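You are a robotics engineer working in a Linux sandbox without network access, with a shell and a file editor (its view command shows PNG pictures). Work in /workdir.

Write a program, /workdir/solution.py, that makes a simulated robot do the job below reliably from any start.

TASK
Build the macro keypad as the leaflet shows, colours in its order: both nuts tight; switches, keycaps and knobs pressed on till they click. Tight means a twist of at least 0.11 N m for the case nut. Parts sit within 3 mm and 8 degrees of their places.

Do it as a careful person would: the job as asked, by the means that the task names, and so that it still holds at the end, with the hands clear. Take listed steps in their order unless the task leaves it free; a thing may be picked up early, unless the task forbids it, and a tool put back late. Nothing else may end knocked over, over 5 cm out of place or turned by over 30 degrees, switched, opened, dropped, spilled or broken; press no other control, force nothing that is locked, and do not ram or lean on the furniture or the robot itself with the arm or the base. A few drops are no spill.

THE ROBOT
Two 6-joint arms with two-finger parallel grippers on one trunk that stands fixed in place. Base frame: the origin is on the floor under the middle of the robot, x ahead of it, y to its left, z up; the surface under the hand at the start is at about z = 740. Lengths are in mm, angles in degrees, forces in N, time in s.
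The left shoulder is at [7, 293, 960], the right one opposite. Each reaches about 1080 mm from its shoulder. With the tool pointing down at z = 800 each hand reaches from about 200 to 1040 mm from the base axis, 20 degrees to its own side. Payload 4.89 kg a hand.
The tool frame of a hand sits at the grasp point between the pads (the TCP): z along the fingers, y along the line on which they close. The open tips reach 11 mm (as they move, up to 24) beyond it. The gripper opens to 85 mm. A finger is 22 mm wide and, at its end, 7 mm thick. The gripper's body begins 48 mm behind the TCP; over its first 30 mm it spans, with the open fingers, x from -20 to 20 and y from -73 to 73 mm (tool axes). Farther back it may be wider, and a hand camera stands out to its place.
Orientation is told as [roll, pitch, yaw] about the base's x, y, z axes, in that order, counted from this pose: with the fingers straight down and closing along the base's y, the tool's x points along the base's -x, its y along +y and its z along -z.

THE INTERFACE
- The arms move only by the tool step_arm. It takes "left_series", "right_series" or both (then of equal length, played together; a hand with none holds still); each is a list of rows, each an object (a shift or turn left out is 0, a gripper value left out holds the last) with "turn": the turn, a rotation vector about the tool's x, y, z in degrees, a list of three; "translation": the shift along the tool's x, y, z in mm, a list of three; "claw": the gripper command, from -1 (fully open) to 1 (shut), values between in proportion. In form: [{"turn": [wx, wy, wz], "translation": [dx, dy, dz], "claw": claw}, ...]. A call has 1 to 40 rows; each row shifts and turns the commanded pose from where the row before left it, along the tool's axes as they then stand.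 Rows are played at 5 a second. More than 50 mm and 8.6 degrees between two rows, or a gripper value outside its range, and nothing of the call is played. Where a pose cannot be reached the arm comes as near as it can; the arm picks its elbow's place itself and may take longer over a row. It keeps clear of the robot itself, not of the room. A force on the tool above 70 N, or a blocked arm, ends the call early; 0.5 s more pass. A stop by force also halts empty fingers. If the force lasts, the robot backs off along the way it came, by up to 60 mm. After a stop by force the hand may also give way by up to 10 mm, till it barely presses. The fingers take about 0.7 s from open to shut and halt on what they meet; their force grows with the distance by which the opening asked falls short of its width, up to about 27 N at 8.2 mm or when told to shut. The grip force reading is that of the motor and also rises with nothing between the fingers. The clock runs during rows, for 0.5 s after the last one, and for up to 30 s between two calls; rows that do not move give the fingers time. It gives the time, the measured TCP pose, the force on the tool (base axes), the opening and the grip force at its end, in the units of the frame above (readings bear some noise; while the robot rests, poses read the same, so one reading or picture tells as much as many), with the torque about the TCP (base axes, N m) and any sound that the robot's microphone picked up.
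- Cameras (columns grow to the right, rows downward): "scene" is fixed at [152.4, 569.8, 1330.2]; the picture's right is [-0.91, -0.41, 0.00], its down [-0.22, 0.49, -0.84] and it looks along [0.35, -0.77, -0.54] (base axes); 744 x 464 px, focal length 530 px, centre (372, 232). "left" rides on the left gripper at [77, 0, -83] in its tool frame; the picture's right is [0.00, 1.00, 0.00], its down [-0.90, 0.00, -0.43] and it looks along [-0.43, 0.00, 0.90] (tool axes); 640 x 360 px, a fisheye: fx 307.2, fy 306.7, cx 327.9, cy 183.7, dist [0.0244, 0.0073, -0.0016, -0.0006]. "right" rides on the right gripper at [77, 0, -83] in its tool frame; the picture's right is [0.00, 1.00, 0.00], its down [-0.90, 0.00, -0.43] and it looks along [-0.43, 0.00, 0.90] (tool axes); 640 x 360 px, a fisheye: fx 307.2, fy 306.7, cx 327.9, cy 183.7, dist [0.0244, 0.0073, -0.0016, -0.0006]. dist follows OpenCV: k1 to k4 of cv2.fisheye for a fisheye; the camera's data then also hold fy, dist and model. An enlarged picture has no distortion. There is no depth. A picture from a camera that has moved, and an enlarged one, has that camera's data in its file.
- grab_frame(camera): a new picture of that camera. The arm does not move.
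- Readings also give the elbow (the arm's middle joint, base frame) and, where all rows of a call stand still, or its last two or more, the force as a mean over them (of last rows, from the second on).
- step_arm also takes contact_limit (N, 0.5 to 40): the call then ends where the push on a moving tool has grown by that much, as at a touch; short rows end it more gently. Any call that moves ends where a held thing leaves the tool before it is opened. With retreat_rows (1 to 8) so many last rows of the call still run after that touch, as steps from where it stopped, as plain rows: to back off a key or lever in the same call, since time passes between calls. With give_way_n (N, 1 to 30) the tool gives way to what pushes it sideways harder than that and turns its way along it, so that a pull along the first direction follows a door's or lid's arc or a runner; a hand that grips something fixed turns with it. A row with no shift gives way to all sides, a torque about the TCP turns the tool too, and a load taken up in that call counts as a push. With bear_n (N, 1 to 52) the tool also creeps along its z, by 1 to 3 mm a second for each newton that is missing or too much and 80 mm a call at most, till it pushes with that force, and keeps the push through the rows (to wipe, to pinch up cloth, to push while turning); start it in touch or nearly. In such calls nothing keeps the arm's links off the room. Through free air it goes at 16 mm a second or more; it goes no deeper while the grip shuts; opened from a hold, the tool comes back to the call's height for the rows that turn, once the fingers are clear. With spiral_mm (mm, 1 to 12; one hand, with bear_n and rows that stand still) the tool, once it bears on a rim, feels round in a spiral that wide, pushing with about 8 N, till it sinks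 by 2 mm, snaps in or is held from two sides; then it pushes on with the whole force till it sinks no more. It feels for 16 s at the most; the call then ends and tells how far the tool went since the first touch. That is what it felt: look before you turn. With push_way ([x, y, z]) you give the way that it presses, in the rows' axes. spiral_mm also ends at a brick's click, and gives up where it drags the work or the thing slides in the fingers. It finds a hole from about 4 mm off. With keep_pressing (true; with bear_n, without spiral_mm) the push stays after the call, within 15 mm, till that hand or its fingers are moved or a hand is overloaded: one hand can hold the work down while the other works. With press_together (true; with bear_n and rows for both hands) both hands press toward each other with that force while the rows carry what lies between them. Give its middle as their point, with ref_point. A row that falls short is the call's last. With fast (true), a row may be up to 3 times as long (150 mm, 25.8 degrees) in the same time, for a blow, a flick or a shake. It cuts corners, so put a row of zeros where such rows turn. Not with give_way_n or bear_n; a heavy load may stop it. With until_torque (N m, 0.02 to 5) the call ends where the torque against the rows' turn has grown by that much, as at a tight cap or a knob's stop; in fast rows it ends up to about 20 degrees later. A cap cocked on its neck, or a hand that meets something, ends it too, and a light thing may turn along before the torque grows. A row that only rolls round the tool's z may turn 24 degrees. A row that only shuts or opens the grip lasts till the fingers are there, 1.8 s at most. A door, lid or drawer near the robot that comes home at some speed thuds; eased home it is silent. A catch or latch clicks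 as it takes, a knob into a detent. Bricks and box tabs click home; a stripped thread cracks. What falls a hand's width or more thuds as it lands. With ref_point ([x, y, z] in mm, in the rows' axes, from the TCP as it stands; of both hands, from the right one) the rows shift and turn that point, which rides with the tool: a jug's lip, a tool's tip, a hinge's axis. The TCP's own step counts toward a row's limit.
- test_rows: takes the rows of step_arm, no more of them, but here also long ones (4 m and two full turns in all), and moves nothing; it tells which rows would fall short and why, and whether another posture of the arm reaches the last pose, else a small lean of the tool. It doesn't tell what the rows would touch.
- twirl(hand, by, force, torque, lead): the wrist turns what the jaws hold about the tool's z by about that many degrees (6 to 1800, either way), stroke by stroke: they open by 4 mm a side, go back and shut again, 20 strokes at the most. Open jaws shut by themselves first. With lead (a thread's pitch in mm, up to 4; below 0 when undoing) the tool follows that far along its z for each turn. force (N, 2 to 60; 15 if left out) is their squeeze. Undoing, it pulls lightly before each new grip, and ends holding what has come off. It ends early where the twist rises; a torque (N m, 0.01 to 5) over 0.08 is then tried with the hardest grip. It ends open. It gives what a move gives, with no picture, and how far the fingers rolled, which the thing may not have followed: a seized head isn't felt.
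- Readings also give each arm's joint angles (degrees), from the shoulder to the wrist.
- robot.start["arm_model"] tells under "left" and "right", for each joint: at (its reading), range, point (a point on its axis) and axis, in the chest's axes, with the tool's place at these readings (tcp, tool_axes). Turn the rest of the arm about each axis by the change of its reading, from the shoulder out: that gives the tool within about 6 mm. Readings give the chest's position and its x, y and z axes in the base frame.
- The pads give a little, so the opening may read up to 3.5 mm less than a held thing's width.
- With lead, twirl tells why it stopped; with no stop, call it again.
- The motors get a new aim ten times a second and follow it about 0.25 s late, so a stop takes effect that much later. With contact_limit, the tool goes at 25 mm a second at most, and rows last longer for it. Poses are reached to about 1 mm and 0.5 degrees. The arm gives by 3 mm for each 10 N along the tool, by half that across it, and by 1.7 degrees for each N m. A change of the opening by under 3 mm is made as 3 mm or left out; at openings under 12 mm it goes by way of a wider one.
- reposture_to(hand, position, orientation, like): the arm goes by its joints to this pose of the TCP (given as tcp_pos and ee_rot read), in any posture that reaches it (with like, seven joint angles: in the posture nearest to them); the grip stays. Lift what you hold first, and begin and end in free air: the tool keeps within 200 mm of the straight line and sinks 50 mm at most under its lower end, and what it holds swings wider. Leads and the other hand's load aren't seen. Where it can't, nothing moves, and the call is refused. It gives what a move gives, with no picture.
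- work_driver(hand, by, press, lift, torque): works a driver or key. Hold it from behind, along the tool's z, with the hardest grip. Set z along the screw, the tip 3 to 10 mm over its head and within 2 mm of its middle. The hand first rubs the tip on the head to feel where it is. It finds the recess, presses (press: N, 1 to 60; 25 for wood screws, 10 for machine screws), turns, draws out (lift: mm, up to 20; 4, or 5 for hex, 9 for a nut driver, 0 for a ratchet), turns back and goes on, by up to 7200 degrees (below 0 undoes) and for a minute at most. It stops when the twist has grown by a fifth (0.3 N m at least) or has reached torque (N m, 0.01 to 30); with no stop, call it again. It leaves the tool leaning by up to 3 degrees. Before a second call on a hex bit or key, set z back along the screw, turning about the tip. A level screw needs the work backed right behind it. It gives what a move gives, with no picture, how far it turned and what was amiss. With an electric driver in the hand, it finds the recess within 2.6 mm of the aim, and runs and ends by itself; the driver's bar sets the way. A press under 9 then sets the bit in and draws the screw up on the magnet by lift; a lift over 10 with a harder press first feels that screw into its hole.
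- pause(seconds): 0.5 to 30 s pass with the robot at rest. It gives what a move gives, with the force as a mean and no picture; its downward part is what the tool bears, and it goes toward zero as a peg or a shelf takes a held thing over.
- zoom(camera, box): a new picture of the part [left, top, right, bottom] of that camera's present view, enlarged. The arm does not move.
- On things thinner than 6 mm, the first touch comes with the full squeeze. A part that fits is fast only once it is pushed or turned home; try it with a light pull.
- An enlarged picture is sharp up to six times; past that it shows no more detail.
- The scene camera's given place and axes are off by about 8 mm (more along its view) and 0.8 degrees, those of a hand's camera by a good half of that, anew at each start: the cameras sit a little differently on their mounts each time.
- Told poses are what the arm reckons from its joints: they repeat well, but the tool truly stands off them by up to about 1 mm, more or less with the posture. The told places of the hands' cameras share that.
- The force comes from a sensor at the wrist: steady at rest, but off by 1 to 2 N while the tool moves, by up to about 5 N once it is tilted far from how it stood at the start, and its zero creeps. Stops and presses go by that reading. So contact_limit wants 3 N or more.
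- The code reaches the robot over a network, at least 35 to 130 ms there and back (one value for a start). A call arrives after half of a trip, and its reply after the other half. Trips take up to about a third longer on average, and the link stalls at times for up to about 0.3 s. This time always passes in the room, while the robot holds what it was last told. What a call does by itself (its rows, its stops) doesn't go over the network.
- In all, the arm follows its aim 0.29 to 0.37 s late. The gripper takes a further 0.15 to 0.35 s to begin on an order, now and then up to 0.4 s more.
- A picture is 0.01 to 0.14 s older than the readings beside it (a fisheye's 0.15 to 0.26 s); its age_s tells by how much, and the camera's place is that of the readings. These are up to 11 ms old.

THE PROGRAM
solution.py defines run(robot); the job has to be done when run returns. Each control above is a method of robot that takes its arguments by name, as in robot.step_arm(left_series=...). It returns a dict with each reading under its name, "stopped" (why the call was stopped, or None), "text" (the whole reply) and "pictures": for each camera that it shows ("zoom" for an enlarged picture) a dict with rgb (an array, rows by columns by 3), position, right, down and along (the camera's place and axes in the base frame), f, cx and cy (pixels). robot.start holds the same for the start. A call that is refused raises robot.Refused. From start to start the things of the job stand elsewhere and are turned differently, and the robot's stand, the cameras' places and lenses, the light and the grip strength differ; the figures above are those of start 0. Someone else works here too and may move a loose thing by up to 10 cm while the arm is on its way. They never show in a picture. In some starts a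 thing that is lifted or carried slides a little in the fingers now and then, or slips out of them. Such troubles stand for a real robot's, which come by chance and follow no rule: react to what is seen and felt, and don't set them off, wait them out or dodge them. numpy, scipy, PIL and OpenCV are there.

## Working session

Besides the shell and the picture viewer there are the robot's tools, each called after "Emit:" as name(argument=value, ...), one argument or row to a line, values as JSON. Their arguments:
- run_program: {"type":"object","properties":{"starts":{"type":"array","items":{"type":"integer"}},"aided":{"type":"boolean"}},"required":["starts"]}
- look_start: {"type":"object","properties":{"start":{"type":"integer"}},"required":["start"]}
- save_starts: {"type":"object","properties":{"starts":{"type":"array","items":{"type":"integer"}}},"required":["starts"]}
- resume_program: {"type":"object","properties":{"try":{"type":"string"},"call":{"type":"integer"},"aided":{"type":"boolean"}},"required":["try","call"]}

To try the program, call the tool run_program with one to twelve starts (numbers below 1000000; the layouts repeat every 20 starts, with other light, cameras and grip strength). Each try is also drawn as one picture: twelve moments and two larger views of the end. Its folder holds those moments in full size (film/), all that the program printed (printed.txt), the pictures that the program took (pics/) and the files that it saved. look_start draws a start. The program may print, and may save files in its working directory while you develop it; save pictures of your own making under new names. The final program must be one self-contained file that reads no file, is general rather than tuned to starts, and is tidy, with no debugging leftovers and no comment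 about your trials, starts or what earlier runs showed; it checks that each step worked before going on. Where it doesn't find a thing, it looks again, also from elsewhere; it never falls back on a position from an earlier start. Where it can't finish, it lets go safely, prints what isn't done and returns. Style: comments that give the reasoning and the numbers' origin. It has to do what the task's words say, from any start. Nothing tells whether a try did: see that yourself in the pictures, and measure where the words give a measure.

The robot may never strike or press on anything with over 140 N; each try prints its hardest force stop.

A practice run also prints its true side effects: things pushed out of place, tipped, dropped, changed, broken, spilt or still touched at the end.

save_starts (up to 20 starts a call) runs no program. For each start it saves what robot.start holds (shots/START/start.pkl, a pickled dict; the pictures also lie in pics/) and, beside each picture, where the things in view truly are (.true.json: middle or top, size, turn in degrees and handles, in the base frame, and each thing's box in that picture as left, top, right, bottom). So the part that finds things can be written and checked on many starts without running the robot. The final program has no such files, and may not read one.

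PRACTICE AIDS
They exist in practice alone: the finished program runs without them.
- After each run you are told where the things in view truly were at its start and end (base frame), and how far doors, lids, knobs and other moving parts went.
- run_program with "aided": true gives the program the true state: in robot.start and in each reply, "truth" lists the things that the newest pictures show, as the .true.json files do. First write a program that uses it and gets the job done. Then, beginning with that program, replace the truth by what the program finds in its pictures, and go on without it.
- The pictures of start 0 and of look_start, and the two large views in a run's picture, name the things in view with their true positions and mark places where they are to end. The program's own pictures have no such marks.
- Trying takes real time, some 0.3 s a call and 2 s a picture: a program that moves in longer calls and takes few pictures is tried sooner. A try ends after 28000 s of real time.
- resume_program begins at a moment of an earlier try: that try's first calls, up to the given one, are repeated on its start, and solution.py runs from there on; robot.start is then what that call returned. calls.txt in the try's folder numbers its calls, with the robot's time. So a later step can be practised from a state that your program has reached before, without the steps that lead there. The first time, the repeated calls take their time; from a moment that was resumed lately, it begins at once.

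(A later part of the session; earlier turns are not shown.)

```bash
cd /workdir; cat src/30*.py src/35*.py
```

```text
# ---------------------------------------------------------------------------------------------
# The things of the job. Sizes were measured in enlarged pictures. Each frame has its origin
# under the middle of the thing, z up and y along its length, as it stands in the keypad.
# ---------------------------------------------------------------------------------------------

TABLE_Z = 740.2
MAT_Z = 748.2

# Places in the case's frame. The studs stand off the middle line, so board and plate are keyed.
STUDS = [(8, 108), (8, -108)]
SHAFTS = [(0, -46), (0, -77)]
KEYS = [(0, 80 - 19.05 * k) for k in range(6)]  # the usual key pitch, from the end without knobs
POCKETS = {"weight": (0, 45), "battery": (0, -45)}
POCKET_Z, BOARD_Z, PLATE_Z, PLATE_TOP, STUD_TOP = 5.2, 15.4, 17.0, 25.0, 33.2

BOARD_HEIGHTS = (TABLE_Z + 1, MAT_Z + 3, MAT_Z + 10, MAT_Z + 16)  # it may lie on rests or on other parts

# Hues after white balance. The leaflet shows the caps in this order, from the end without knobs.
CAP_HUES = {"red": 3, "orange": 26, "yellow": 51, "green": 129, "blue": 221, "white": None}


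class Kind(Shape):
    """A shape with what else is known of such things.

    period: the turn about z after which it is the same again (0 if it is round).
    tilts: the tilts at which it can lie still on a flat floor.
    """

    def __init__(self, name, solids, marks=(), step=1.0, walls=None, period=360, tilts=(0,), hue=None):
        super().__init__(solids, marks, step, walls)
        self.name, self.period, self.tilts, self.hue = name, period, tilts, hue


STUD_RODS = [[circle(3, BOARD_Z, at), circle(3, 25, at), circle(2.1, STUD_TOP, at)] for at in STUDS]
CASE = Kind("case", [[rectangle(27.6, 125.5, 0, 3), rectangle(30.7, 128.6, 18.6, 4.5), rectangle(29.7, 127.6, 20.3, 4)]]
            + STUD_RODS,
            [rectangle(22.6, 120.6, 20.3), rectangle(15.5, 28.5, BOARD_Z, at=POCKETS["weight"]),
             rectangle(16.5, 23.5, BOARD_Z, at=POCKETS["battery"])], step=2, hue=222,
            walls=[block(27, 125, 0, BOARD_Z - 2.5, 1)] + STUD_RODS  # a low floor, so that the pockets show
            + [[rectangle(2.5, 125.5, 0, at=(25.1 * s, 0)), rectangle(4, 128, 20.2, at=(26.6 * s, 0))] for s in (1, -1)]
            + [[rectangle(27.6, 2.5, 0, at=(0, 123 * s)), rectangle(30, 4, 20.2, at=(0, 124.6 * s))] for s in (1, -1)])
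BOARD = Kind("board", [block(22, 120, 0, 1.6, 0.1, 1.5)]
             + [rod(r, 1.6, top, at, 0.6) for at in SHAFTS for r, top in ((6, 8.6), (3, 20.6))],
             [circle(3.3, 1.6, at) for at in STUDS] + [rectangle(7, 7, 1.6, at=at) for at in KEYS],
             step=1.5, hue=136)
PLATE = Kind("plate", [block(22, 120, 0, 8, 0.5, 1.5)],
             [rectangle(21.75, 119.75, 7.85)] + [circle(3.3, 8, at) for at in STUDS] + [circle(7.1, 8, at) for at in SHAFTS]
             + [rectangle(7.05, 7.05, 8, at=at) for at in KEYS], step=1.5)
WEIGHT = Kind("weight", [block(15, 28, 0, 10, 0.6)], [rectangle(14.7, 27.7, 9.8)], step=1.5, period=180, hue=44)
BATTERY = Kind("battery", [block(16, 23, 0, 10, 0.8)], [rectangle(15.6, 22.6, 9.7)], step=1.5, hue=165)
NUT = Kind("nut", [rod(6.8, 0, 6), [circle(8.5, 5.8), circle(8.9, 6.5), circle(8.9, 15.2), circle(8.2, 16)]],
           [circle(3.35, 16), circle(3.35, 0)], period=0, tilts=(0, 90, 180))
SWITCH = Kind("switch", [[rectangle(5.9, 5.9, 0)] + [rectangle(6.9, 6.9, z, 1, corner_points=2) for z in (1, 8)],
                         block(7.8, 7.8, 8, 9, 0.2, 0.8), block(7, 7, 8.4, 14, 0.6, 1.4), rod(2, 14, 18)],
              [rectangle(3.5, 3.5, 14)], step=0.8, period=90, tilts=(0, 80, 100, 140))
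CAP = Kind("cap", [[rectangle(9, 9, 0, 1.4), rectangle(9, 9, 6, 1.6), rectangle(7, 7, 12, 1.7)]],
           [rectangle(3.3, 3.3, 0, 0.5), rectangle(9, 9, 0, 1.4), rectangle(7, 7, 12, 1.7)], period=90, tilts=(0, 90, 108, 180))
KNOB = Kind("knob", [[circle(9.7, 0), circle(9.85, 14.2), circle(7.5, 16.4), circle(4.5, 18.2), circle(1, 19)]],
            [circle(3.3, 0)], period=0, tilts=(0, 90))
MAT = Kind("mat", [block(144, 329, 0, 8, 0.5, 8)], step=6, period=180)
# The leaflet leans back by 30 degrees from its foot, which lies on the frame's y axis.
LEAFLET = Kind("leaflet", [[rectangle(150, 210, 0, at=(150, 0)), rectangle(2, 210, 260, at=(152, 0))]], step=4)
SMALL = (NUT, SWITCH, CAP, KNOB)


class Thing:
    def __init__(self, kind, pose, colour=None):
        self.kind, self.pose, self.colour = kind, pose, colour

    @property
    def middle(self):
        return self.pose(self.kind.middle)

    def __str__(self):
        return f"{self.colour} cap" if self.colour else self.kind.name


def combined(things):
    """One shape, in the frame of the first thing, for things that are put together."""
    frame = things[0].pose.inverse()
    solids, marks, walls = ([(frame * thing.pose)(points) for thing in things for points in getattr(thing.kind, part)]
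                            for part in ("solids", "marks", "walls"))
    return Kind("keypad", [[solid] for solid in solids], marks, 1.5, [[wall] for wall in walls], hue=CASE.hue)


class Trouble(Exception):
    """A step didn't work; the text says what was seen or felt."""


# ---------------------------------------------------------------------------------------------
# Finding and telling apart the things in pictures.
# ---------------------------------------------------------------------------------------------

def hsv(rgb):
    """Hue in degrees, saturation from 0 to 1 and brightness of each pixel."""
    pixels = cv2.cvtColor(np.float32(rgb).reshape(1, -1, 3), cv2.COLOR_RGB2HSV)
    return np.moveaxis(pixels.reshape(np.shape(rgb)), -1, 0)


def coloured(rgb, least):
    """Pixels with at least that saturation, but for shadows, which the warm light turns brown."""
    hue, saturation, value = hsv(rgb)
    brown = (np.abs(wrap(hue - 28)) < 25) & (saturation < 0.55) & (saturation * value < 40)
    return (saturation > least) & ~brown


def paint_of(kind, rgb):
    """How well each pixel's colour suits a kind, from 0 to 1."""
    if kind.hue is None:
        return None
    hue, _, value = hsv(rgb)
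    match = np.exp(-(wrap(hue - kind.hue) / 22) ** 2) * coloured(rgb, 0.14)
    return np.maximum(match, value > 225) if kind is WEIGHT else match  # polished brass may glare white


def pixels_of(kind, pose, views, around=False):
    """The colours in which the views show a thing, or the ground around it."""
    colours = [np.zeros((1, 3))]
    for view in views:
        mask = view.cover(kind, pose, 7) & ~view.cover(kind, pose, 2) if around else view.cover(kind, pose, -1)
        for shape, place in view.blockers if mask.any() else ():
            mask &= ~view.cover(shape, place)
        colours.append(view.rgb[mask])
    return np.vstack(colours)


def find_large(kind, views, middle, floor, reach, yaws=None, freedom=FLAT):
    """The best fit of a large, roughly level thing within reach of a point, and its quality."""
    long = kind.radius > 100
    z = floor + (0 if kind is LEAFLET else kind.solids[0][:, 2].max())
    top = Overhead(views, middle, np.add(reach, min(kind.radius, 130)), z, 0.4 if long else 0.7)
    ends = (0, 180) if yaws is None and long else (0,)
    if yaws is None:
        yaws = np.arange(0, 180, 2.5 if long else 6)  # steps of about 3 mm at the thing's ends
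    poses = [Pose([*middle[:2], floor], turn(Z * yaw)) for yaw in yaws]
    rough = scan(kind, poses, [top], reach, paint_of(kind, top.rgb))[0][1]
    # Seen from straight above a thing has no sides, so the true views have the last word.
    views = [view for view in views if view.shows(kind.edges(rough, view)[0]).mean() > 0.15]
    tops = [Overhead([view], rough.p, kind.radius + 15, z, 0.7) for view in views]
    fits = [(rough, 0.0)]
    for end in ends if views else ():
        poses = [rough * Pose(R=turn(Z * (end + step * 120 / kind.radius))) for step in (-1, 0, 1)]
        fits.append(refine(kind, scan(kind, poses, tops, 12)[0][1], views, freedom, (3, 2, 1.5, 1)))
    return max(fits, key=lambda fit: fit[1])


def fit_large(kind, pose, views, floors):
    """A large part's pose from close views, lying flat or propped up, and the fit's quality."""
    reaches = (3, 2, 1.2, 0.7, 0.5)
    flat = [find_large(kind, views, pose(kind.middle), floor, 15)[0] for floor in floors]
    fits = [refine(kind, start, views, FLAT, reaches) for start in flat]
    level = max(fits, key=lambda fit: fit[1])[0]
    starts = [level, pose]
    if kind is BOARD:
        starts += [find_large(kind, views, pose.p, z, 15, freedom=FREE)[0] for z in BOARD_HEIGHTS[1:]]
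    elif kind is not PLATE:
        starts += [kind.resting(level.R @ turn(14 * axis), level(kind.middle), min(floors)) for axis in (X, -X, Y, -Y)]
    for start in starts:
        pose, quality = refine(kind, start, views, FREE, (5,) + reaches)
        fits.append((pose, quality - 0.12))  # more freedom always fits better
    pose, quality = max(fits, key=lambda fit: fit[1])
    if kind is BATTERY:  # as in the leaflet, the longer line of its label belongs on the far side
        line = box(np.arange(2, 8, 0.3), np.r_[-17:-11.5:0.3, 12:17.3:0.3], [10])
        ink = [sum(sample(view.tone(1), view.project(pose(line * [side, 1, 1]))[:, None])[..., 0].std() for view in views)
               for side in (1, -1)]
        pose = pose * Pose(R=turn(Z * 180 * (ink[1] > ink[0])))
    return pose, quality


def fit_keypad(keypad, views, near):
    """The keypad's pose near a point, and the quality. Its many parallel edges want a scan first."""
    tops = [Overhead([view], near, 90, keypad.pose.p[2] + PLATE_TOP, 2.0) for view in views]
    starts = (keypad.pose, scan(keypad.kind, [keypad.pose], tops, 6)[0][1])
    return max((refine(keypad.kind, start, views, FLAT, reaches) for start in starts
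                for reaches in ((0.7, 0.5, 0.5), (1.5, 1, 0.7, 0.5))), key=lambda fit: fit[1])


def small_spots(top):
    """Where edges close round something of about 18 mm across, the clearest first."""
    y, x = np.mgrid[-16:17, -16:17] / top.px
    r = np.hypot(x, y) + 1e-9
    ring = np.exp(-((r - 9) / 3.5) ** 2)
    ring /= ring.sum() * r ** 2
    score = (cv2.filter2D(top.grain[..., 0], -1, ring * (x * x - y * y))
             + cv2.filter2D(top.grain[..., 1], -1, ring * 2 * x * y))
    # A whole outline scores 0.4 to 0.9; one corner of something larger about 0.3.
    rows, columns = np.nonzero((score > 0.33) & (score == cv2.dilate(score, np.ones((25, 25)))) & top.clear)
    order = np.argsort(-score[rows, columns])
    return top.ground(np.c_[columns, rows][order], top.z)


def likely_kinds(top, spot):
    """The small kinds that the colours at a spot allow, each with a bonus for its score."""
    rows, columns = np.indices(top.clear.shape)
    u, v = top.project(spot)
    distance = np.where(top.clear, np.hypot(columns - u, rows - v) / top.px, 99)
    inner, outer = distance < 6.5, (distance > 14) & (distance < 22)
    if inner.sum() < 20 or outer.sum() < 20:
        return {}
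    hue, saturation, value = hsv(top.rgb)
    around = np.median(value[outer])
    vivid = (saturation > 0.3) & (value > 0.3 * around)
    darkest, middle, brightest = np.percentile(value[inner], [5, 50, 95])
    red = (vivid & (np.abs(wrap(hue)) < 14))[distance < 10].mean()
    if 0.008 < red < 0.4:  # the red stem is a small part of a switch
        return {SWITCH: 0.2}
    if middle < 0.4 * around:
        return {KNOB: 0, SWITCH: -0.2}
    even = 0.5 * (darkest / brightest - 0.55)  # a cap is of one shade; a nut has a bore and gleams
    if vivid[inner].mean() < 0.6:
        dull = 0.3 * (middle < 1.03 * np.percentile(value[outer], 80))  # the white cap outshines the mat
        return {CAP: even - dull, NUT: -even, SWITCH: -0.2 - even}
    return {CAP: even, NUT: -even} if 20 < np.median(hue[inner]) < 65 else {CAP: 0.1}


def cap_colour(pose, views):
    hue, saturation, _ = hsv(np.median(pixels_of(CAP, pose, views), axis=0))
    if saturation < 0.25:
        return "white"
    return min((name for name in CAP_HUES if name != "white"), key=lambda name: abs(wrap(hue - CAP_HUES[name])))


def lying_poses(kind, spot, floor):
    """For each way in which a small part can lie flat: its poses, ten degrees of turn apart."""
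    for tilt in kind.tilts:
        period = kind.period if tilt in (0, 180) else 360
        yield [kind.resting(turn(Z * yaw) @ turn(Y * tilt), spot, floor) for yaw in range(0, period or 1, 10)]


def leaning_poses(kind, spot, floor):
    """For each of a few slants: the poses of a small part that leans on something."""
    for tilt in (22, 45, 65, 135, 158):
        yield [kind.resting(turn(Z * way) @ turn(Y * tilt) @ turn(Z * spin), spot, floor)
               for way in range(0, 360, 30) for spin in range(0, kind.period or 1, 22)]


def fit_small(kind, views, spot, floors, closely=False):
    """How a small part lies at a spot, and a score (over 1 if it is there).

    Only close views from two sides can show that it leans.
    """
    tops = [Overhead([view], spot, 30, spot[2], 2.0 if closely else 1.5) for view in views]
    reaches = (1.5, 1, 0.7, 0.5) if closely else (1.5, 1)
    fits = []
    for floor in floors:
        for poses in lying_poses(kind, spot, floor):
            score, pose = scan(kind, poses, tops, 7)[0]
            pose, quality = refine(kind, pose, views, FLAT, reaches)
            fits.append((pose, score + quality - 0.06 * (pose.tilt > 1)))  # most parts stand upright
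    if closely:
        rough = [scan(kind, poses, tops, 6)[0] for poses in leaning_poses(kind, spot, min(floors))]
        starts = [pose for _, pose in sorted(rough, key=lambda result: -result[0])[:3]]
        for start in starts + [max(fits, key=lambda fit: fit[1])[0]]:
            pose, quality = refine(kind, start, views, FREE, (3, 2) + reaches)
            fits.append((pose, scan(kind, [pose], tops, 0)[0][0] + quality - 0.15))  # more freedom always fits better
    return max(fits, key=lambda fit: fit[1])
```

```bash
cd /workdir; cat src/40*.py src/50*.py
```

```text
# ---------------------------------------------------------------------------------------------
# A hand: its form, its reach, its moves and its camera. The gripper's sizes were measured in
# pictures of it; the arm's come from robot.start["arm_model"].
# ---------------------------------------------------------------------------------------------

FULL_WIDTH = 85.2
CAMERA_TILT = 25.5
MOUNT = Pose([76.8, 0, -83.1], turn(Y * -CAMERA_TILT) @ turn(Z * 90))  # the camera in the tool frame, as told
ARM_BASE = np.array([60, 420, 0])  # the left arm's, from the chest
ARM_OFFSET, ARM_LENGTH, WRIST_LINK, TOOL_LENGTH, WRIST_RADIUS = 134, 817, 100, 242, 55


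def tip_depth(width):
    """How far the tips reach beyond the TCP: they swing on links of 57.5 mm."""
    return np.sqrt(57.49 ** 2 - (width / 2 - 5.7) ** 2) - 33


def box(x, y, z):
    return np.array(list(itertools.product(x, y, z)), float)


@functools.lru_cache(None)
def fingers(width):
    """The fingers' shape in the tool frame, at an opening in whole mm."""
    tip, solids = tip_depth(width), []
    for side in (1, -1):
        def y(*beyond):
            return side * (width / 2 + np.array(beyond))
        pad = box((-11, 11), y(0, 6.5), (tip, tip - 37))
        holder = [box((-7.5, 7.5), y(6.5, 11), [tip - 6.5]), box((-7.5, 7.5), y(6.5, 13), (tip - 12, tip - 40))]
        links = [box((-14, 14), y(0, 13), [tip - 37]), box((-14, 14), y(0, 30), (tip - 47, tip - 55)),
                 box((-20, 20), (side * 10, side * 73), (-62, -72))]
        solids += [[pad], holder, links]
    return Shape(solids)


@functools.lru_cache(None)
def gripper(width):
    """The fingers with all that is behind them."""
    body = [box((-20, 20), (-37, 37), [-60]), circle(37.5, -100), circle(40, -190)]
    plug = box((-54, -30), (-18, 18), (-85, -122))
    camera = [box([x], (-15, 15), [z]) for x, z in ((89, -85), (99, -106), (63, -94), (73, -120))]
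    return Shape([[solid] for solid in fingers(width).solids] + [body, [plug], camera])


def finger_edges(width):
    """Points on the pads' outline as the hand's camera sees it.

    Gives them with the outline's direction and with the direction away from the black gripper.
    """
    tip, lines = tip_depth(width), []
    for s in (1, -1):
        y = s * (width / 2 + 0.02)
        lines += [((11, y + s * 1.5, tip - 3.17), (11, y + s * 5.5, tip - 3.17), Z, 5),
                  ((11, y + s * 6.48, tip - 4), (11, y + s * 6.48, tip - 7), s * Y, 3),
                  ((6, y, tip + 0.35), (-6, y, tip + 0.35), -s * Y, 6),
                  ((-11, y, tip - 6), (-11, y, tip - 34), -s * Y, 14),
                  ((-11, y + s * 0.8, tip - 37), (-11, y + s * 2.2, tip - 37), -Z, 3)]
    rows = [(point, unit(np.subtract(b, a)), out) for a, b, out, count in lines for point in np.linspace(a, b, count)]
    return [np.array(column) for column in zip(*rows)]


def fit_mount(views, widths):
    """Where the camera truly sits, from pictures of the fingers, and the share of edges met."""
    def mount(x):
        return MOUNT * Pose(x[:3], turn(x[3:]))

    def seen(view, x):
        return View(None, view.f, view.centre, mount(x))

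    def outward(view, x, points, directions, out):
        uv, normal = seen(view, x).normals(points, directions)
        return uv, normal * np.sign(((seen(view, x).project(points + 0.1 * out) - uv) * normal).sum(1))[:, None]

    models = [finger_edges(width) for width in widths]
    greys = [view.rgb.mean(2).astype(np.float32) for view in views]
    # First every shift of up to 13 mm, for the most steps from dark to bright across the outline.
    shifts, score = box(*[np.arange(-13, 14.0)] * 3), 0
    for view, grey, model in zip(views, greys, models):
        normal = outward(view, np.zeros(6), *model)[1]
        uv = seen(view, np.zeros(6)).project(model[0] - (shifts @ MOUNT.R.T)[:, None])
        image = cv2.GaussianBlur(np.log(grey + 10), (0, 0), 2)
        score = score + np.clip(sample(image, uv + 3 * normal) - sample(image, uv - 3 * normal), -0.5, 0.5).sum(1)
    x = np.r_[shifts[np.argmax(score)], 0, 0, 0]
    for span in (7, 4, 2.5):
        found = []
        for view, grey, model in zip(views, greys, models):
            uv, normal = outward(view, x, *model)
            k = np.arange(-span - 1, span + 1.01, 0.5)
            profile = sample(cv2.GaussianBlur(grey, (0, 0), 1), uv[:, None] + normal[:, None] * k[:, None])
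            rise = profile[:, 2:] - profile[:, :-2]
            best = np.clip(np.argmax(rise, 1), 1, rise.shape[1] - 2)
            offset, height, peaked = peak_of(rise, best)
            found.append((uv + normal * (k[best + 1] + 0.5 * offset)[:, None], normal, peaked & (height > 3)))

        def errors(x):
            return np.concatenate([((seen(view, x).project(model[0]) - uv) * normal).sum(1) * good
                                   for view, model, (uv, normal, good) in zip(views, models, found)] + [0.3 * x[3:]])
        x = least_squares(errors, x, loss="cauchy", f_scale=span / 8).x
    met = (np.abs(errors(x)[:-3]) < 0.7) & np.concatenate([good for _, _, good in found])
    # The fingers' sizes fix the fit only up to a constant; this one makes views from all sides agree.
    return mount(x + [0, -0.15, -0.7, -0.12, 0, 0]), met.mean()


class Hand:
    def __init__(self, robot, side):
        self.robot, self.side, self.sign = robot, side, 1 if side == "left" else -1
        self.base = robot.start["chest position"] + ARM_BASE * [1, self.sign, 1]
        self.mount, self.white = MOUNT, np.ones(3)
        self.thing = self.hold = None  # what it holds, and that thing's pose in the tool frame
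        self.grip_width = 0
        self.read(robot.start)
        self.aim = self.pose  # the commanded pose, from which the next row goes on

    def read(self, reply):
        self.reply = reply
        turned = Rotation.from_euler("xyz", reply[self.side + "_ee_rot"], degrees=True).as_matrix()
        self.pose = Pose(reply[self.side + "_tcp_pos"], turned @ DOWN)
        self.width = reply[self.side + "_width"]
        self.force = np.array(reply[self.side + "_force"])

    # Reach

    def arm_axes(self, p, z):
        """The wrist's centre, the arm's sideways axis and the axis of the wrist's middle joint."""
        wrist = p - TOOL_LENGTH * z
        out = wrist - self.base
        heading = np.arctan2(out[1], out[0]) + self.sign * np.arcsin(min(1, ARM_OFFSET / np.hypot(*out[:2])))
        across = np.array([-np.sin(heading), np.cos(heading), 0])
        return wrist, across, unit(np.cross(z, across))

    def unrolled(self, p, z):
        """The tool's axes with the last joint at zero."""
        x = -self.arm_axes(p, z)[2]
        return np.c_[x, np.cross(z, x), z]

    def roll(self, pose):
        return Pose(R=self.unrolled(pose.p, pose.R[:, 2]).T @ pose.R).yaw

    def wrist_points(self, pose):
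        wrist, across, middle = self.arm_axes(pose.p, pose.R[:, 2])
        inner = wrist - WRIST_LINK * middle
        return np.array([wrist, inner, inner + self.sign * ARM_OFFSET * across])

    def reaches(self, pose):
        """With some way left to the stretched arm, the straight wrist and the roll's end at 175."""
        across = self.arm_axes(pose.p, pose.R[:, 2])[1]
        stretch = np.linalg.norm(self.wrist_points(pose)[2] - self.base)
        return 200 < stretch < ARM_LENGTH - 10 and abs(pose.R[:, 2] @ across) < 0.93 and abs(self.roll(pose)) < 168

    # Moves

    def way(self, start, goal, step=45):
        """Poses along a straight line, one for each row. The roll never goes round its far end."""
        tilt = turn_vector(turn_onto(start.R[:, 2], goal.R[:, 2]))
        first, last = self.roll(start), self.roll(goal)
        count = max(1, int(np.ceil(np.linalg.norm(goal.p - start.p) / step)))
        while True:
            poses = []
            for t in np.arange(1, count + 1) / count:
                p, z = start.p + t * (goal.p - start.p), turn(t * tilt) @ start.R[:, 2]
                poses.append(Pose(p, self.unrolled(p, z) @ turn(Z * (first + t * (last - first)))))
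            largest = max(np.linalg.norm(turn_vector(a.R.T @ b.R)) for a, b in zip([start] + poses, poses))
            if largest < 8.3:
                return poses
            count = max(count + 1, int(count * largest / 8.3))

    def rows(self, poses, width=None):
        rows = []
        for pose in poses:
            step = self.aim.inverse() * pose
            rows.append({"translation": step.p.tolist(), "turn": turn_vector(step.R).tolist()})
            self.aim = pose
        if width is not None:  # the opening is nearly linear in the command; these points are measured
            rows[0]["claw"] = float(np.interp(width, (0, 17.2, 30.4, 42.4, 64.3, FULL_WIDTH),
                                              (1, 0.6, 0.3, 0, -0.5, -1)))
        return rows

    def settle(self, reply):
        """Takes in a reply, and keeps the aim true to where the arm says that it is."""
        self.read(reply)
        off, turned = self.pose.p - self.aim.p, turn_vector(self.pose.R @ self.aim.R.T)
        if np.linalg.norm(off) > 2.5 or np.linalg.norm(turned) > 1:
            self.aim = self.pose
        elif np.linalg.norm(self.force) < 3:  # the arm scatters by 0.3 mm, so only a share is taken over
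            self.aim = Pose(self.aim.p + 0.4 * off, turn(0.4 * turned) @ self.aim.R)

    def play(self, rows, **options):
        reply = self.robot.step_arm(**{self.side + "_series": rows}, **options)
        if reply["stopped"] or "bear_n" in options:  # the aim ends as far along the tool as it got
            self.read(reply)
            self.aim = self.aim.shifted(self.aim.R[:, 2] * (self.aim.inverse()(self.pose.p))[2])
        self.settle(reply)
        if self.thing and self.width < self.grip_width - 4:
            lost, self.thing = self.thing, None
            raise Trouble(f"the {lost} left the fingers")
        return reply

    def follow(self, poses, width=None):
        """Goes through free air; the last row stands still, so that the arm catches up."""
        poses = poses + poses[-1:]
        for first in range(0, len(poses), 40):
            reply = self.play(self.rows(poses[first:first + 40], width))
            if reply["stopped"]:
                raise Trouble(f"the {self.side} arm was stopped: {reply['stopped']}")

    def move(self, goal, width=None, step=45):
        self.follow(self.way(self.aim, goal, step), width)

    def feel_to(self, goal, step):
        """Goes slowly along the tool and stops at a touch. Gives the way that is left."""
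        self.play(self.rows(self.way(self.aim, goal, step) + [goal]), contact_limit=5)
        return float(self.pose.inverse()(goal.p)[2])

    def press(self, force):
        """Pushes along the tool for a second; tells whether something clicked."""
        self.play([{}] * 5, bear_n=force)
        return self.heard_click()

    def set_width(self, width):
        self.play(self.rows([self.aim], width))

    def let_go(self, gap):
        self.thing = None
        self.set_width(min(FULL_WIDTH, self.width + 2 * gap))

    def heard_click(self):
        return any(sound in self.reply["text"].partition("heard")[2] for sound in ("snap", "click"))

    # Camera

    def zoom(self, u, v, half):
        """Enlarges a square of the camera's frame, as near to a pixel as the frame allows."""
        u, v = np.clip((u, v), half, (640 - half, 360 - half)).tolist()
        picture = self.robot.zoom(camera=self.side, box=[u - half, v - half, u + half, v + half])["pictures"]["zoom"]
        blockers = [(fingers(round(self.width)), self.pose)]
        if self.thing:
            blockers.append((self.thing.kind, self.pose * self.hold))
        # The tool's reading is steadier than the camera's told place. Pixel centres lie at halves.
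        return View(np.float32(picture["rgb"] / self.white), picture["f"],
                    (picture["cx"] - 0.5, picture["cy"] - 0.5), self.pose * self.mount, blockers)

    def look(self, point, size):
        """An enlarged picture about `size` mm wide around a point."""
        ray = (self.pose * self.mount).inverse()(point)
        off_axis = np.radians(angle(ray, Z))
        uv = np.array([327.9, 183.7]) + 307 * off_axis * (1 + 0.0244 * off_axis ** 2) * unit(ray[:2])
        return self.zoom(*uv, min(179, round(307 * np.arctan(size / 2 / np.linalg.norm(ray)))))

    def calibrate(self):
        """Finds the camera's true place from the fingers; they need a bright ground behind them."""
        views, widths = [], []
        for width in (FULL_WIDTH, 42.4):
            self.set_width(width)
            views.append(self.zoom(328, 290, 160))
            widths.append(self.width)
        self.mount, met = fit_mount(views, widths)
        return met


# ---------------------------------------------------------------------------------------------
# The bench: what is known to lie where, and how much room there is.
# ---------------------------------------------------------------------------------------------

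class Bench:
    def __init__(self):
        self.keypad = Thing(CASE, Pose())  # the case with all that is in it, as one thing
        self.built = []  # the parts that are in place, with their poses in the case's frame
        self.things = []  # the loose parts
        self.mat = self.leaflet = None
        self.map = self.clutter = None  # an overhead picture, and the depth (mm) inside other things

    def build_in(self, thing, seat):
        self.built.append(Thing(thing.kind, seat, thing.colour))
        self.keypad.kind = combined([Thing(CASE, Pose())] + self.built)

    # Reading the survey

    def read(self, views, middle):
        """Makes the list of things anew from survey pictures taken around the given point."""
        def hide(shape, pose):
            for view in views:
                view.blockers.append((shape, pose))

        self.things = []
        self.map = Overhead(views, middle, (360, 500), MAT_Z + 8, 1.0)
        if self.mat is None:  # mat and leaflet stand square to the bench, the leaflet behind the mat
            square = np.arange(-8, 9.0)
            self.mat = find_large(MAT, views, middle, TABLE_Z, (130, 200), square)[0]
            self.leaflet = find_large(LEAFLET, views, self.mat((144 + 45, 0, 0)), TABLE_Z, (35, 120), square)[0]
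        hide(LEAFLET, self.leaflet.shifted(X * 12))  # its pictures look like parts; its foot may touch one
        pose, quality = find_large(self.keypad.kind, views, middle, MAT_Z, (250, 350))
        if quality < 0.2:
            raise Trouble("the case can't be seen")
        self.keypad.pose = pose
        hide(self.keypad.kind, pose)
        rags = self.find_rags(views, middle)
        for kind in (BOARD, PLATE, BATTERY, WEIGHT):
            if not any(thing.kind is kind for thing in self.built):
                thing = self.find_part(kind, views, middle)
                if thing:
                    self.things.append(thing)
                    hide(kind, thing.pose)
        top = Overhead(views, middle, (360, 500), MAT_Z + 8, 1.0)
        self.find_small_parts(views, small_spots(top))
        self.find_clutter(top, rags)

    def find_rags(self, views, middle):
        """Coloured patches wider than any part. They are kept out of the search for parts."""
        top = Overhead(views, middle, (360, 500), MAT_Z + 8, 1.0)
        patches = np.uint8(coloured(top.rgb, 0.3) & top.clear)
        cores = cv2.morphologyEx(patches, cv2.MORPH_OPEN, cv2.getStructuringElement(cv2.MORPH_ELLIPSE, (65, 65)))
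        for outline in cv2.findContours(cores, cv2.RETR_EXTERNAL, cv2.CHAIN_APPROX_SIMPLE)[0]:
            rim = top.ground(cv2.approxPolyDP(cv2.convexHull(outline), 3, True)[:, 0], top.z)
            for view in views:
                view.blockers.append((Shape([[rim, rim - Z]]), Pose()))
        return cores > 0

    def find_part(self, kind, views, middle):
        """A large part, if it lies free enough to be sure of it."""
        loose = (10, 10, 6, 3, 5, 20) if kind is BOARD else FLAT  # the board may be propped up
        pose, quality = find_large(kind, views, middle, MAT_Z + 5 * (kind is BOARD), (320, 450), freedom=loose)
        heights = BOARD_HEIGHTS if kind is BOARD else self.floors(pose.p)
        pose, quality = max((find_large(kind, views, pose.p, z, 15, freedom=loose) for z in heights), key=lambda fit: fit[1])
        if kind.hue is None:
            return Thing(kind, pose) if quality > 0.35 else None
        inside, around = (paint_of(kind, pixels_of(kind, pose, views, around)).mean() for around in (False, True))
        return Thing(kind, pose) if inside - around > 0.35 and quality > 0.15 else None

    def find_small_parts(self, views, spots):
        """Shares the spots out among the small parts that are still wanted, by their scores."""
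        wanted = ["nut", "knob"] * 2 + ["switch"] * 6 + [f"{colour} cap" for colour in CAP_HUES]
        for thing in self.built:
            if thing.kind in SMALL:
                wanted.remove(str(thing))
        guesses = [self.guesses_at(views, spot) for spot in spots]
        scores = np.array([[guess.get(name, (0, None))[0] for name in wanted] for guess in guesses])
        for k, slot in zip(*linear_sum_assignment(-scores.reshape(len(spots), len(wanted)))):
            if scores[k, slot] > 0.9:
                self.things.append(guesses[k][wanted[slot]][1])

    def guesses_at(self, views, spot):
        """For each small part that may lie at a spot: its score and the thing."""
        views = sorted((view for view in views if view.shows(spot + circle(12, 0)).mean() > 0.6),
                       key=lambda view: angle(view.camera.p - spot, Z))
        views = views[:1] + [view for view in views if np.linalg.norm(view.camera.p - views[0].camera.p) > 20][:1]
        guesses = {}
        for kind, bonus in likely_kinds(self.map, spot).items() if views else ():
            pose, score = fit_small(kind, views, spot, self.floors(spot))
            thing = Thing(kind, pose, cap_colour(pose, views) if kind is CAP else None)
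            guesses[str(thing)] = (score + bonus, thing)
        return guesses

    def find_clutter(self, top, rags):
        """Whatever else is coloured or dark, such as rags and the board's rests."""
        value = self.map.rgb.max(2)
        usual = cv2.medianBlur(np.uint8(np.clip(value, 0, 255)), 61)
        odd = (coloured(self.map.rgb, 0.35) | (value < 0.5 * usual)) & top.clear
        for thing in self.things:
            odd &= ~self.map.cover(thing.kind, thing.pose, 6)
        odd = cv2.morphologyEx(np.uint8(odd), cv2.MORPH_OPEN, np.ones((6, 6))) | rags
        odd = cv2.morphologyEx(odd, cv2.MORPH_CLOSE, np.ones((9, 9)))
        self.clutter = cv2.distanceTransform(odd, cv2.DIST_L2, 5) - cv2.distanceTransform(1 - odd, cv2.DIST_L2, 5)

    # Room

    def on_mat(self, points):
        """How far inside the mat's rim points are; negative outside."""
        return -(np.abs(self.mat.inverse()(points)[..., :2]) - MAT.points.max(0)[:2]).max(-1)

    def floors(self, point):
        """The heights on which something at this point may rest."""
        inside = self.on_mat(point)
        return [z for z, possible in ((MAT_Z, inside > -5), (TABLE_Z, inside < 5)) if possible]

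    def room(self, points, limit, without=None):
        """How near points come to anything rigid, up to a limit. The floor counts only if touched."""
        if points[:, 2].min() < TABLE_Z + 1:
            return -1.0
        limit = (-self.on_mat(points[points[:, 2] < MAT_Z + 1])).min(initial=limit)
        for thing in [self.keypad, Thing(LEAFLET, self.leaflet)] + self.things:
            if thing is not without:
                limit = thing.kind.distance(thing.pose, points, limit)
        return limit

    def clutter_depth(self, points):
        """How far points reach into the clutter, taken as heaps as steep as a crumpled rag."""
        inside = sample(self.clutter, self.map.project(points)[:, None])[:, 0]
        heap = np.minimum(np.minimum(3 * (inside + 2), 11 + 0.8 * inside), 150)
        return float(np.minimum(inside + 2, TABLE_Z + heap - points[:, 2]).max())

    def lying_on(self, thing):
        """The loose things that cover some of this one."""
        above = np.vstack([thing.pose(thing.kind.cloud) + Z * lift for lift in (4, 8, 14)])
        return [other for other in self.things if other.middle[2] > thing.middle[2] + 3
                and other.kind.distance(other.pose, above, 2) < 1]

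    def free_places(self, kind, R):
        """Poses with these axes in which a part lies flat and free, with the room that is left."""
        # No farther from the mat than the parts were laid out, so that the bench is there.
        for spot in self.mat(box(np.arange(-270, 130, 15), np.arange(-330, 331, 15), [0])):
            floor = self.floors(spot)[0]
            pose = kind.resting(R, spot, floor)
            outline = pose(kind.cloud)
            inside = self.on_mat(outline)
            if (inside.min() > 6 or inside.max() < -10) and self.clutter_depth(outline * [1, 1, 0]) < -8:
                room = self.room(outline + 2 * Z, 25)
                if room > 7:
                    yield pose, room
```

```bash
cd /workdir; cat src/55*.py src/60*.py
```

```text
# ---------------------------------------------------------------------------------------------
# Getting about over the bench, and looking it over.
# ---------------------------------------------------------------------------------------------

TRAVEL_Z = 850  # the tips, and what they hold, then pass 35 mm over the tallest part
SURVEY_Z = 1050  # from here a picture shows 300 mm of the bench, and a part is 30 pixels wide
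HOVER = 45  # this far back from a grasp the camera sees the part past the fingers
WRIST_BALL = (WRIST_RADIUS + 10) * unit(box(*[(-1, 0, 1)] * 3))


class Mover:
    def __init__(self, robot):
        self.robot, self.bench = robot, Bench()
        self.hands = [Hand(robot, "left"), Hand(robot, "right")]

    def skin(self, hand, pose, width):
        """Points on the gripper and the wrist."""
        return np.vstack([pose(gripper(round(width)).cloud)] + [p + WRIST_BALL for p in hand.wrist_points(pose)])

    def raised(self, hand, pose, height):
        """The pose at that height at least, drawn toward the arm's base till it is in reach."""
        pose = pose.shifted(Z * max(0, height - pose.p[2]))
        inward = unit((hand.base - pose.p) * [1, 1, 0])
        return next((pose.shifted(inward * by) for by in range(0, 400, 10) if hand.reaches(pose.shifted(inward * by))),
                    pose)

    def is_free(self, hand, pose, width):
        """Whether hand and load keep a finger's breadth from everything."""
        points = self.skin(hand, pose, width)
        if hand.thing:
            points = np.vstack([points, (pose * hand.hold)(hand.thing.kind.cloud)])
        return points[:, 2].min() > MAT_Z + 12 and self.bench.room(points, 13) > 12 and self.bench.clutter_depth(points) < 0

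    def travel(self, hand, goal, width=None):
        """To a pose in free air: straight if it is near, else up, across as low as is free, and down."""
        self.make_way(hand)
        start, widest = hand.aim, max(hand.width, width or 0)
        near = np.linalg.norm(goal.p - start.p) < 120
        for height in [0] * int(near) + [TRAVEL_Z, 880, 920, 980]:
            first, last = (self.raised(hand, pose, height) for pose in (start, goal))
            if all(self.is_free(hand, pose, widest) for pose in hand.way(first, last, 25)):
                break
        poses = []
        for a, b in ((start, first), (first, last), (last, goal)):
            if np.linalg.norm(a.p - b.p) > 1 or b is last:
                poses += [a] * bool(poses) + hand.way(a, b)  # a still row keeps the corner square
        hand.follow(poses, width)

    def park(self, hand):
        rest = Pose([420, 500 * hand.sign, SURVEY_Z], DOWN)
        if np.linalg.norm(hand.aim.p - rest.p) > 10:
            self.go_high(hand, rest)

    def go_high(self, hand, goal, width=None):
        """Straight up to over the rags and the leaflet's middle first."""
        if hand.aim.p[2] < 920:
            hand.move(self.raised(hand, hand.aim, 980))
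        hand.move(goal, width)

    def make_way(self, hand):
        for other in self.hands:
            if other is not hand:
                self.park(other)

    def station(self, hand, camera):
        """The pose, fingers down, that brings the camera nearest to a point at the survey's height."""
        return self.raised(hand, Pose([camera[0] + MOUNT.p[0], camera[1], SURVEY_Z], DOWN), SURVEY_Z)

    def get_ready(self):
        """Finds the case, and the cameras' colour casts and true places."""
        views = []
        for x in (480, 640, 340):
            for hand in self.hands:
                self.go_high(hand, self.station(hand, (x, 190 * hand.sign - 50)))
                view = hand.zoom(328, 180, 179)
                if len(views) < 2:  # most of what it shows is grey
                    colours = view.rgb[::8, ::8].reshape(-1, 3) + 2
                    hand.white = np.median(colours / colours.mean(1, keepdims=True), axis=0)
                    view.rgb = np.float32(view.rgb / hand.white)
                views.append(view)
            self.bench.keypad.pose, quality = find_large(CASE, views, np.array([x + 160, -50, 0]), MAT_Z, (260, 400))
            if quality > 0.2:
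                break
        else:
            raise Trouble("the case can't be seen")
        for hand in self.hands:
            # Pitched like this, the fingers stand out against the pale mat beside the case.
            for x, y in ((-20, 210), (20, 250), (-60, 170)):
                place = self.bench.keypad.pose.p + [x, y * hand.sign, 0]
                self.go_high(hand, self.raised(hand, Pose(place, turn(Y * CAMERA_TILT) @ DOWN), 930))
                if hand.calibrate() > 0.65:
                    break
            else:
                raise Trouble(f"the {hand.side} camera doesn't show the fingers")

    def survey(self, attempt=0):
        """Looks over the whole bench in three rows; each further attempt from other places."""
        middle = self.bench.keypad.pose.p
        shift = [(0, 0), (45, 35), (-35, -35), (70, -25)][attempt % 4]
        views = []
        for x in (-215, -35, 135):
            for hand in self.hands:
                camera = middle + np.r_[np.add((x, 195 * hand.sign), shift), 0]
                self.go_high(hand, self.station(hand, camera), FULL_WIDTH)
                views += [hand.look(camera + [75, y, 0], 310) for y in (-105, 105)]
        self.bench.read(views, middle + X * 20)


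# ---------------------------------------------------------------------------------------------
# Handling: choosing a grasp, looking closely, picking up, and setting a part down elsewhere.
# A choice has a cost; one point is about as bad as losing a millimetre of room.
# ---------------------------------------------------------------------------------------------

class Grasp(NamedTuple):
    hand: Hand
    tool: Pose  # in the thing's frame
    width: float
    gap: float = 4  # on each side, before the fingers close


class Fitting(NamedTuple):
    """How a part is held on its way into the keypad, and what it meets there."""
    width: float
    tips: float  # how far above the part's foot the fingertips stay
    places: list  # where the fingers may take it, the best first
    yaws: tuple  # of the closing line, from the part's y
    rim: float  # the height above its seat at which it sticks if it misses
    stop: float  # the height above its seat at which lowering ends if it has gone in


MIDDLE, ASIDE = [(0, 0)], [(0, 0), (2.5, 0), (-2.5, 0)]  # a finger is wider than the key pitch
FITTINGS = {
    # The pockets leave no room for fingers: these two are half in when the tips reach the tray.
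    WEIGHT: Fitting(56, 5.5, MIDDLE, (0,), 10.2, 5.6),
    BATTERY: Fitting(46, 5.5, MIDDLE, (0, 180), 10.2, 5.6),
    # The board fills the tray, so it is held by a shaft, with the pads bearing its long end.
    BOARD: Fitting(6, 11.1, SHAFTS, (0, 180), 4.9, 0.3),
    PLATE: Fitting(44, 4, [(0, y) for y in (0, 30, -30, 60, -60)], (90, -90), 16.2, 0.8),
    NUT: Fitting(17.8, 8, MIDDLE, (0,), 8.2, 6),
    SWITCH: Fitting(14, 9.8, ASIDE, (0,), 8, 1.6),
    CAP: Fitting(18, 1.5, ASIDE, (0,), 3.8, 2.1),
    KNOB: Fitting(19.6, 6, MIDDLE, (0,), 9.7, 1),
}


def likenesses(kind):
    """The turns after which a part is the same again."""
    return [Pose(R=turn(Z * yaw)) for yaw in range(0, 360, kind.period or 15)]


def upright_holds(kind):
    """(cost, tool pose in the part's frame) for the holds in which it can be built in."""
    fitting = FITTINGS[kind]
    return [(0.5 * k, Pose([*place, fitting.tips + tip_depth(fitting.width)], turn(Z * yaw) @ DOWN))
            for k, place in enumerate(fitting.places) for yaw in fitting.yaws]


def any_holds(thing):
    """(cost, tool pose in the part's frame, width) for all holds on a part, however it lies."""
    kind, down = thing.kind, -thing.pose.R[2]
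    closings = [turn(Z * yaw) @ Y for yaw in range(0, 360, 90 if kind.period else 10)] + [Z, -Z]
    for y in closings:
        if abs(y @ down) > (0.72 if kind.period or abs(y[2]) else 0.2):
            continue
        width = np.ptp(kind.points @ y)
        for lean in range(-35, 36, 7):
            z = turn(y * lean) @ unit(down - y * (y @ down))
            R = np.c_[np.cross(y, z), y, z]
            for beyond, aside in itertools.product((4.5, 2.5, 0.5), (0, 3, -3, 6, -6)):
                cost = 0.05 * angle(z, down) + 10 * abs(y @ down) + (4.5 - beyond) + 0.4 * abs(aside) + 5 * abs(y[2])
                if width < 70 and angle(z, down) < 48:
                    yield cost, Pose(kind.middle + R @ [aside, 0, beyond - tip_depth(width)], R), width


def best_slant(kind, tool, width):
    """How far to slant the tool, camera up, so that a part in this hold is set down best.

    Gives a cost with it: most for each further regrasp, and some for what is left to gravity.
    """
    base = np.ptp(kind.solids[0][np.abs(kind.solids[0][:, 2]) < 0.1, 0]) / 2
    safe = 0.6 * np.degrees(np.arctan(base / kind.middle[2]))  # of the angle at which it would tip over
    options = []
    for slant in range(-28, 65, 4):  # past 64 degrees the gripper's plug meets the bench
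        axes = turn(Y * slant) @ DOWN
        part = Pose(R=axes) * tool.inverse()
        spare = (fingers(round(width)).points @ axes[2]).min() - part(kind.points)[:, 2].min()
        if spare > 1.8:
            if part.tilt <= safe:
                options.append((0.2 * part.tilt + 0.03 * abs(slant), slant))
            elif kind in SMALL and 75 < part.tilt < 110:
                options.append((60 + 0.2 * abs(part.tilt - 88) + 0.03 * abs(slant), slant))
    return min(options, default=(np.inf, 0))


class Handler(Mover):
    def __init__(self, robot):
        super().__init__(robot)
        self.misses = []  # tool poses at which a grasp failed

    def risk(self, hand, pose, width):
        """The cost of a tool pose and of the straight way into it; infinite if it can't be had."""
        if not (hand.reaches(pose) and hand.reaches(pose.back(HOVER + 15))):
            return np.inf
        points = self.skin(hand, pose, width)
        if pose.R[2, 2] > -0.97:
            points = np.vstack([points - pose.R[:, 2] * by for by in (0, 15, 30)])
        room = self.bench.room(points, 6)
        if room < 0.5:
            return np.inf
        repeats = sum(np.linalg.norm(miss.p - pose.p) < 8 and angle(miss.R[:, 2], pose.R[:, 2]) < 10
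                      and abs(miss.R[:, 1] @ pose.R[:, 1]) > 0.93 for miss in self.misses)
        across = max(0, -hand.sign * pose.p[1] - 150)  # far on the other side, the other hand does better
        return (12 / room + 0.5 * max(0, self.bench.clutter_depth(points) + 4) + 15 * repeats
                + 0.005 * abs(hand.roll(pose)) + 0.03 * across)

    def grasp_risk(self, thing, grasp):
        """With a little more for a long way or turn, so that the hand at work is kept."""
        hand, pose = grasp.hand, thing.pose * grasp.tool
        effort = 0.005 * (np.linalg.norm(hand.aim.p - pose.p) + abs(hand.roll(pose) - hand.roll(hand.aim)))
        return self.risk(hand, pose, grasp.width + 2 * grasp.gap) + effort

    def plan_seat(self, kind, grasp, seat):
        """Of the like poses at a seat (in the case's frame), the one with most room, and its cost."""
        def risk(place):
            lifted = place.shifted(Z * FITTINGS[kind].stop * (kind not in SMALL))
            tool = self.bench.keypad.pose * lifted * grasp.tool
            return sum(self.risk(grasp.hand, tool, grasp.width + extra) for extra in (0, 6)) / 2
        return cheapest([(0, seat * like) for like in likenesses(kind)], risk)

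    def plan_direct(self, thing, seat):
        """The best grasp that takes a part straight to its seat (or None), and its cost."""
        if thing.pose.tilt > (3 if thing.kind in SMALL else 25) or self.bench.lying_on(thing):
            return None, np.inf
        width, options = FITTINGS[thing.kind].width, []
        for hand, (cost, tool) in itertools.product(self.hands, upright_holds(thing.kind)):
            cost += self.plan_seat(thing.kind, Grasp(hand, tool, width), seat)[1]
            options += [(cost, Grasp(hand, like * tool, width, gap)) for like in likenesses(thing.kind) for gap in (4, 2)]
        return cheapest(options, lambda grasp: self.grasp_risk(thing, grasp))

    def plan_look(self, thing):
        """A grasp of the air over a part, from before which it can be looked at."""
        options = [(0.1 * lift, Grasp(hand, thing.pose.inverse() * Pose(thing.middle + Z * lift, turn(Z * yaw) @ DOWN), 20))
                   for hand in self.hands for yaw in range(0, 360, 45) for lift in (0, 30, 60)]
        grasp = cheapest(options, lambda grasp: self.grasp_risk(thing, grasp))[0]
        if grasp is None:
            raise Trouble(f"the {thing} is out of reach")
        return grasp

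    def plan_relay(self, thing):
        """The best grasp for setting a part down elsewhere, upright if it can be (or None)."""
        kind = thing.kind
        holds = [] if kind in (BOARD, PLATE) else list(any_holds(thing))
        if thing.pose.tilt < 25:
            holds += [(cost, like * tool, FITTINGS[kind].width)
                      for cost, tool in upright_holds(kind) for like in likenesses(kind)]
        options = []
        for cost, tool, width in holds:
            if (thing.pose * tool)(fingers(round(width)).points)[:, 2].min() > TABLE_Z + 1:
                cost += best_slant(kind, tool, width)[0]
                options += [(cost, Grasp(hand, tool, width, gap)) for hand in self.hands for gap in (4, 2)]
        return cheapest(options, lambda grasp: self.grasp_risk(thing, grasp))[0]

    def plan_setting_down(self, thing, grasp, near):
        """A tool pose that sets the part down at a free place near a point, where both hands reach."""
        kind, hand = thing.kind, grasp.hand
        slant = best_slant(kind, grasp.tool, grasp.width)[1]
        axes = [turn(Z * yaw) @ turn(Y * slant) @ DOWN @ grasp.tool.R.T for yaw in range(0, 360, 30)]
        options = []
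        if kind in SMALL:  # the room around it doesn't depend on its turn
            places = [(kind.resting(R, pose(kind.middle), pose.p[2]), room)
                      for pose, room in self.bench.free_places(kind, np.eye(3)) for R in axes]
        else:
            places = [place for R in axes[::3] for place in self.bench.free_places(kind, R)]
        for pose, room in places:
            middle = pose(kind.middle)
            far = max(np.linalg.norm((middle - each.base)[:2]) for each in self.hands) > 860
            options.append((0.02 * np.linalg.norm(middle - near) + 150 / room + 10 * far, pose * grasp.tool))
        tool = cheapest(options, lambda tool: self.risk(hand, tool, grasp.width + 12))[0]
        if tool is None:
            raise Trouble(f"there is no free place for the {thing}")
        return tool

    # Looking closely

    def views_of(self, hand, kind, pose, size=None):
        ends = (-65, 65) if kind.radius > 100 else (0,)
        return [hand.look(pose(kind.middle + Y * y), size or min(170, 2 * kind.radius + 45)) for y in ends]

    def approach(self, thing, grasp):
        """Looks at a part from above and then from before the grasp, and fits its pose anew."""
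        hand, width = grasp.hand, grasp.width + 2 * grasp.gap
        hover = (thing.pose * grasp.tool).back(HOVER)
        level = turn_onto(hover.R[:, 2], -Z) @ hover.R
        spot = thing.pose(grasp.tool.p * [1, 1, 0])
        stands = [(cost + 0.05 * (z - TRAVEL_Z), Pose(np.r_[spot[:2], z] + level @ offset, level))
                  for cost, offset in ((0, (-55, 0, 0)), (2, (-20, 65, 0)), (2, (-20, -65, 0)))
                  for z in (TRAVEL_Z, 890, 940)]
        above = cheapest(stands, lambda pose: 0 if hand.reaches(pose) and self.is_free(hand, pose, width) else np.inf)[0]
        views = []
        for pose in (above or self.raised(hand, hover, 940), hover):
            self.travel(hand, pose, width)
            views += self.views_of(hand, thing.kind, thing.pose)
        for view in views:
            view.blockers += [(other.kind, other.pose) for other in self.bench.things
                              if other is not thing and other.kind not in SMALL]
        self.measure(thing, views)

    def measure(self, thing, views):
        kind = thing.kind
        if kind in SMALL:
            pose, score = fit_small(kind, views, thing.middle, self.bench.floors(thing.middle), closely=True)
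            there = score > 1 and (kind is not CAP or cap_colour(pose, views) == thing.colour)
        else:
            pose, quality = fit_large(kind, thing.pose, views, self.bench.floors(thing.middle))
            there = quality > 0.25
        if not there:
            raise Trouble(f"the {thing} isn't where it was")
        thing.pose = pose

    # Picking up and setting down

    def pick(self, thing, grasp):
        hand, goal = grasp.hand, thing.pose * grasp.tool
        self.travel(hand, goal.back(HOVER), grasp.width + 2 * grasp.gap)
        self.misses.append(goal)  # until it has worked
        if all(hand.feel_to(goal, 5) > 1.5 for _ in range(2)):  # a true touch stops it twice
            raise Trouble(f"the fingers touched something on their way to the {thing}")
        hand.set_width(0)
        if not -3.5 < hand.width - grasp.width < 2.5:  # the pads give by up to 3.5 mm
            raise Trouble(f"the fingers closed to {hand.width:.0f} mm at the {thing}")
        self.misses.pop()
        self.bench.things.remove(thing)
        hand.thing, hand.grip_width = thing, hand.width
        off = goal.inverse()(hand.pose.p) * [1, 0, 1]  # along y the fingers have centred the part
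        hand.hold = grasp.tool.inverse().shifted(-off)
        hand.move(hand.aim.shifted(Z * HOVER), step=20)

    def relay(self, thing):
        """Moves a part that was just looked at to a free place, or else the part next to it."""
        grasp = self.plan_relay(thing)
        if grasp is None:
            outline = thing.pose(thing.kind.cloud)
            gaps = [(other.kind.distance(other.pose, outline, 25), other) for other in self.bench.things if other is not thing]
            neighbour = cheapest([pair for pair in gaps if pair[0] < 25],
                                 lambda other: 0 if self.plan_relay(other) else np.inf)[0]
            if neighbour is None:
                raise Trouble(f"there is no room to take the {thing}")
            return self.move_aside(neighbour)
        tool = self.plan_setting_down(thing, grasp, thing.middle)
        self.pick(thing, grasp)
        self.set_down(grasp.hand, tool)

    def move_aside(self, thing):
        self.approach(thing, self.plan_relay(thing) or self.plan_look(thing))
        if self.plan_relay(thing) is None:
            raise Trouble(f"the {thing} is in the way, and there is no room to take it")
        self.relay(thing)

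    def set_down(self, hand, tool):
        thing = hand.thing
        self.travel(hand, tool.shifted(Z * HOVER))
        hand.move(tool.shifted(Z * 10), step=20)
        hand.feel_to(tool.shifted(-Z * 0.3), 2)
        thing.pose = hand.pose * hand.hold
        hand.let_go(6)
        self.bench.things.append(thing)
        hand.move(hand.aim.back(HOVER), step=20)
        if thing.pose.tilt < 45:  # it falls onto its foot
            R = turn_onto(thing.pose.R[:, 2], Z) @ thing.pose.R
            thing.pose = thing.kind.resting(R, thing.middle, self.bench.floors(thing.middle)[0])
```

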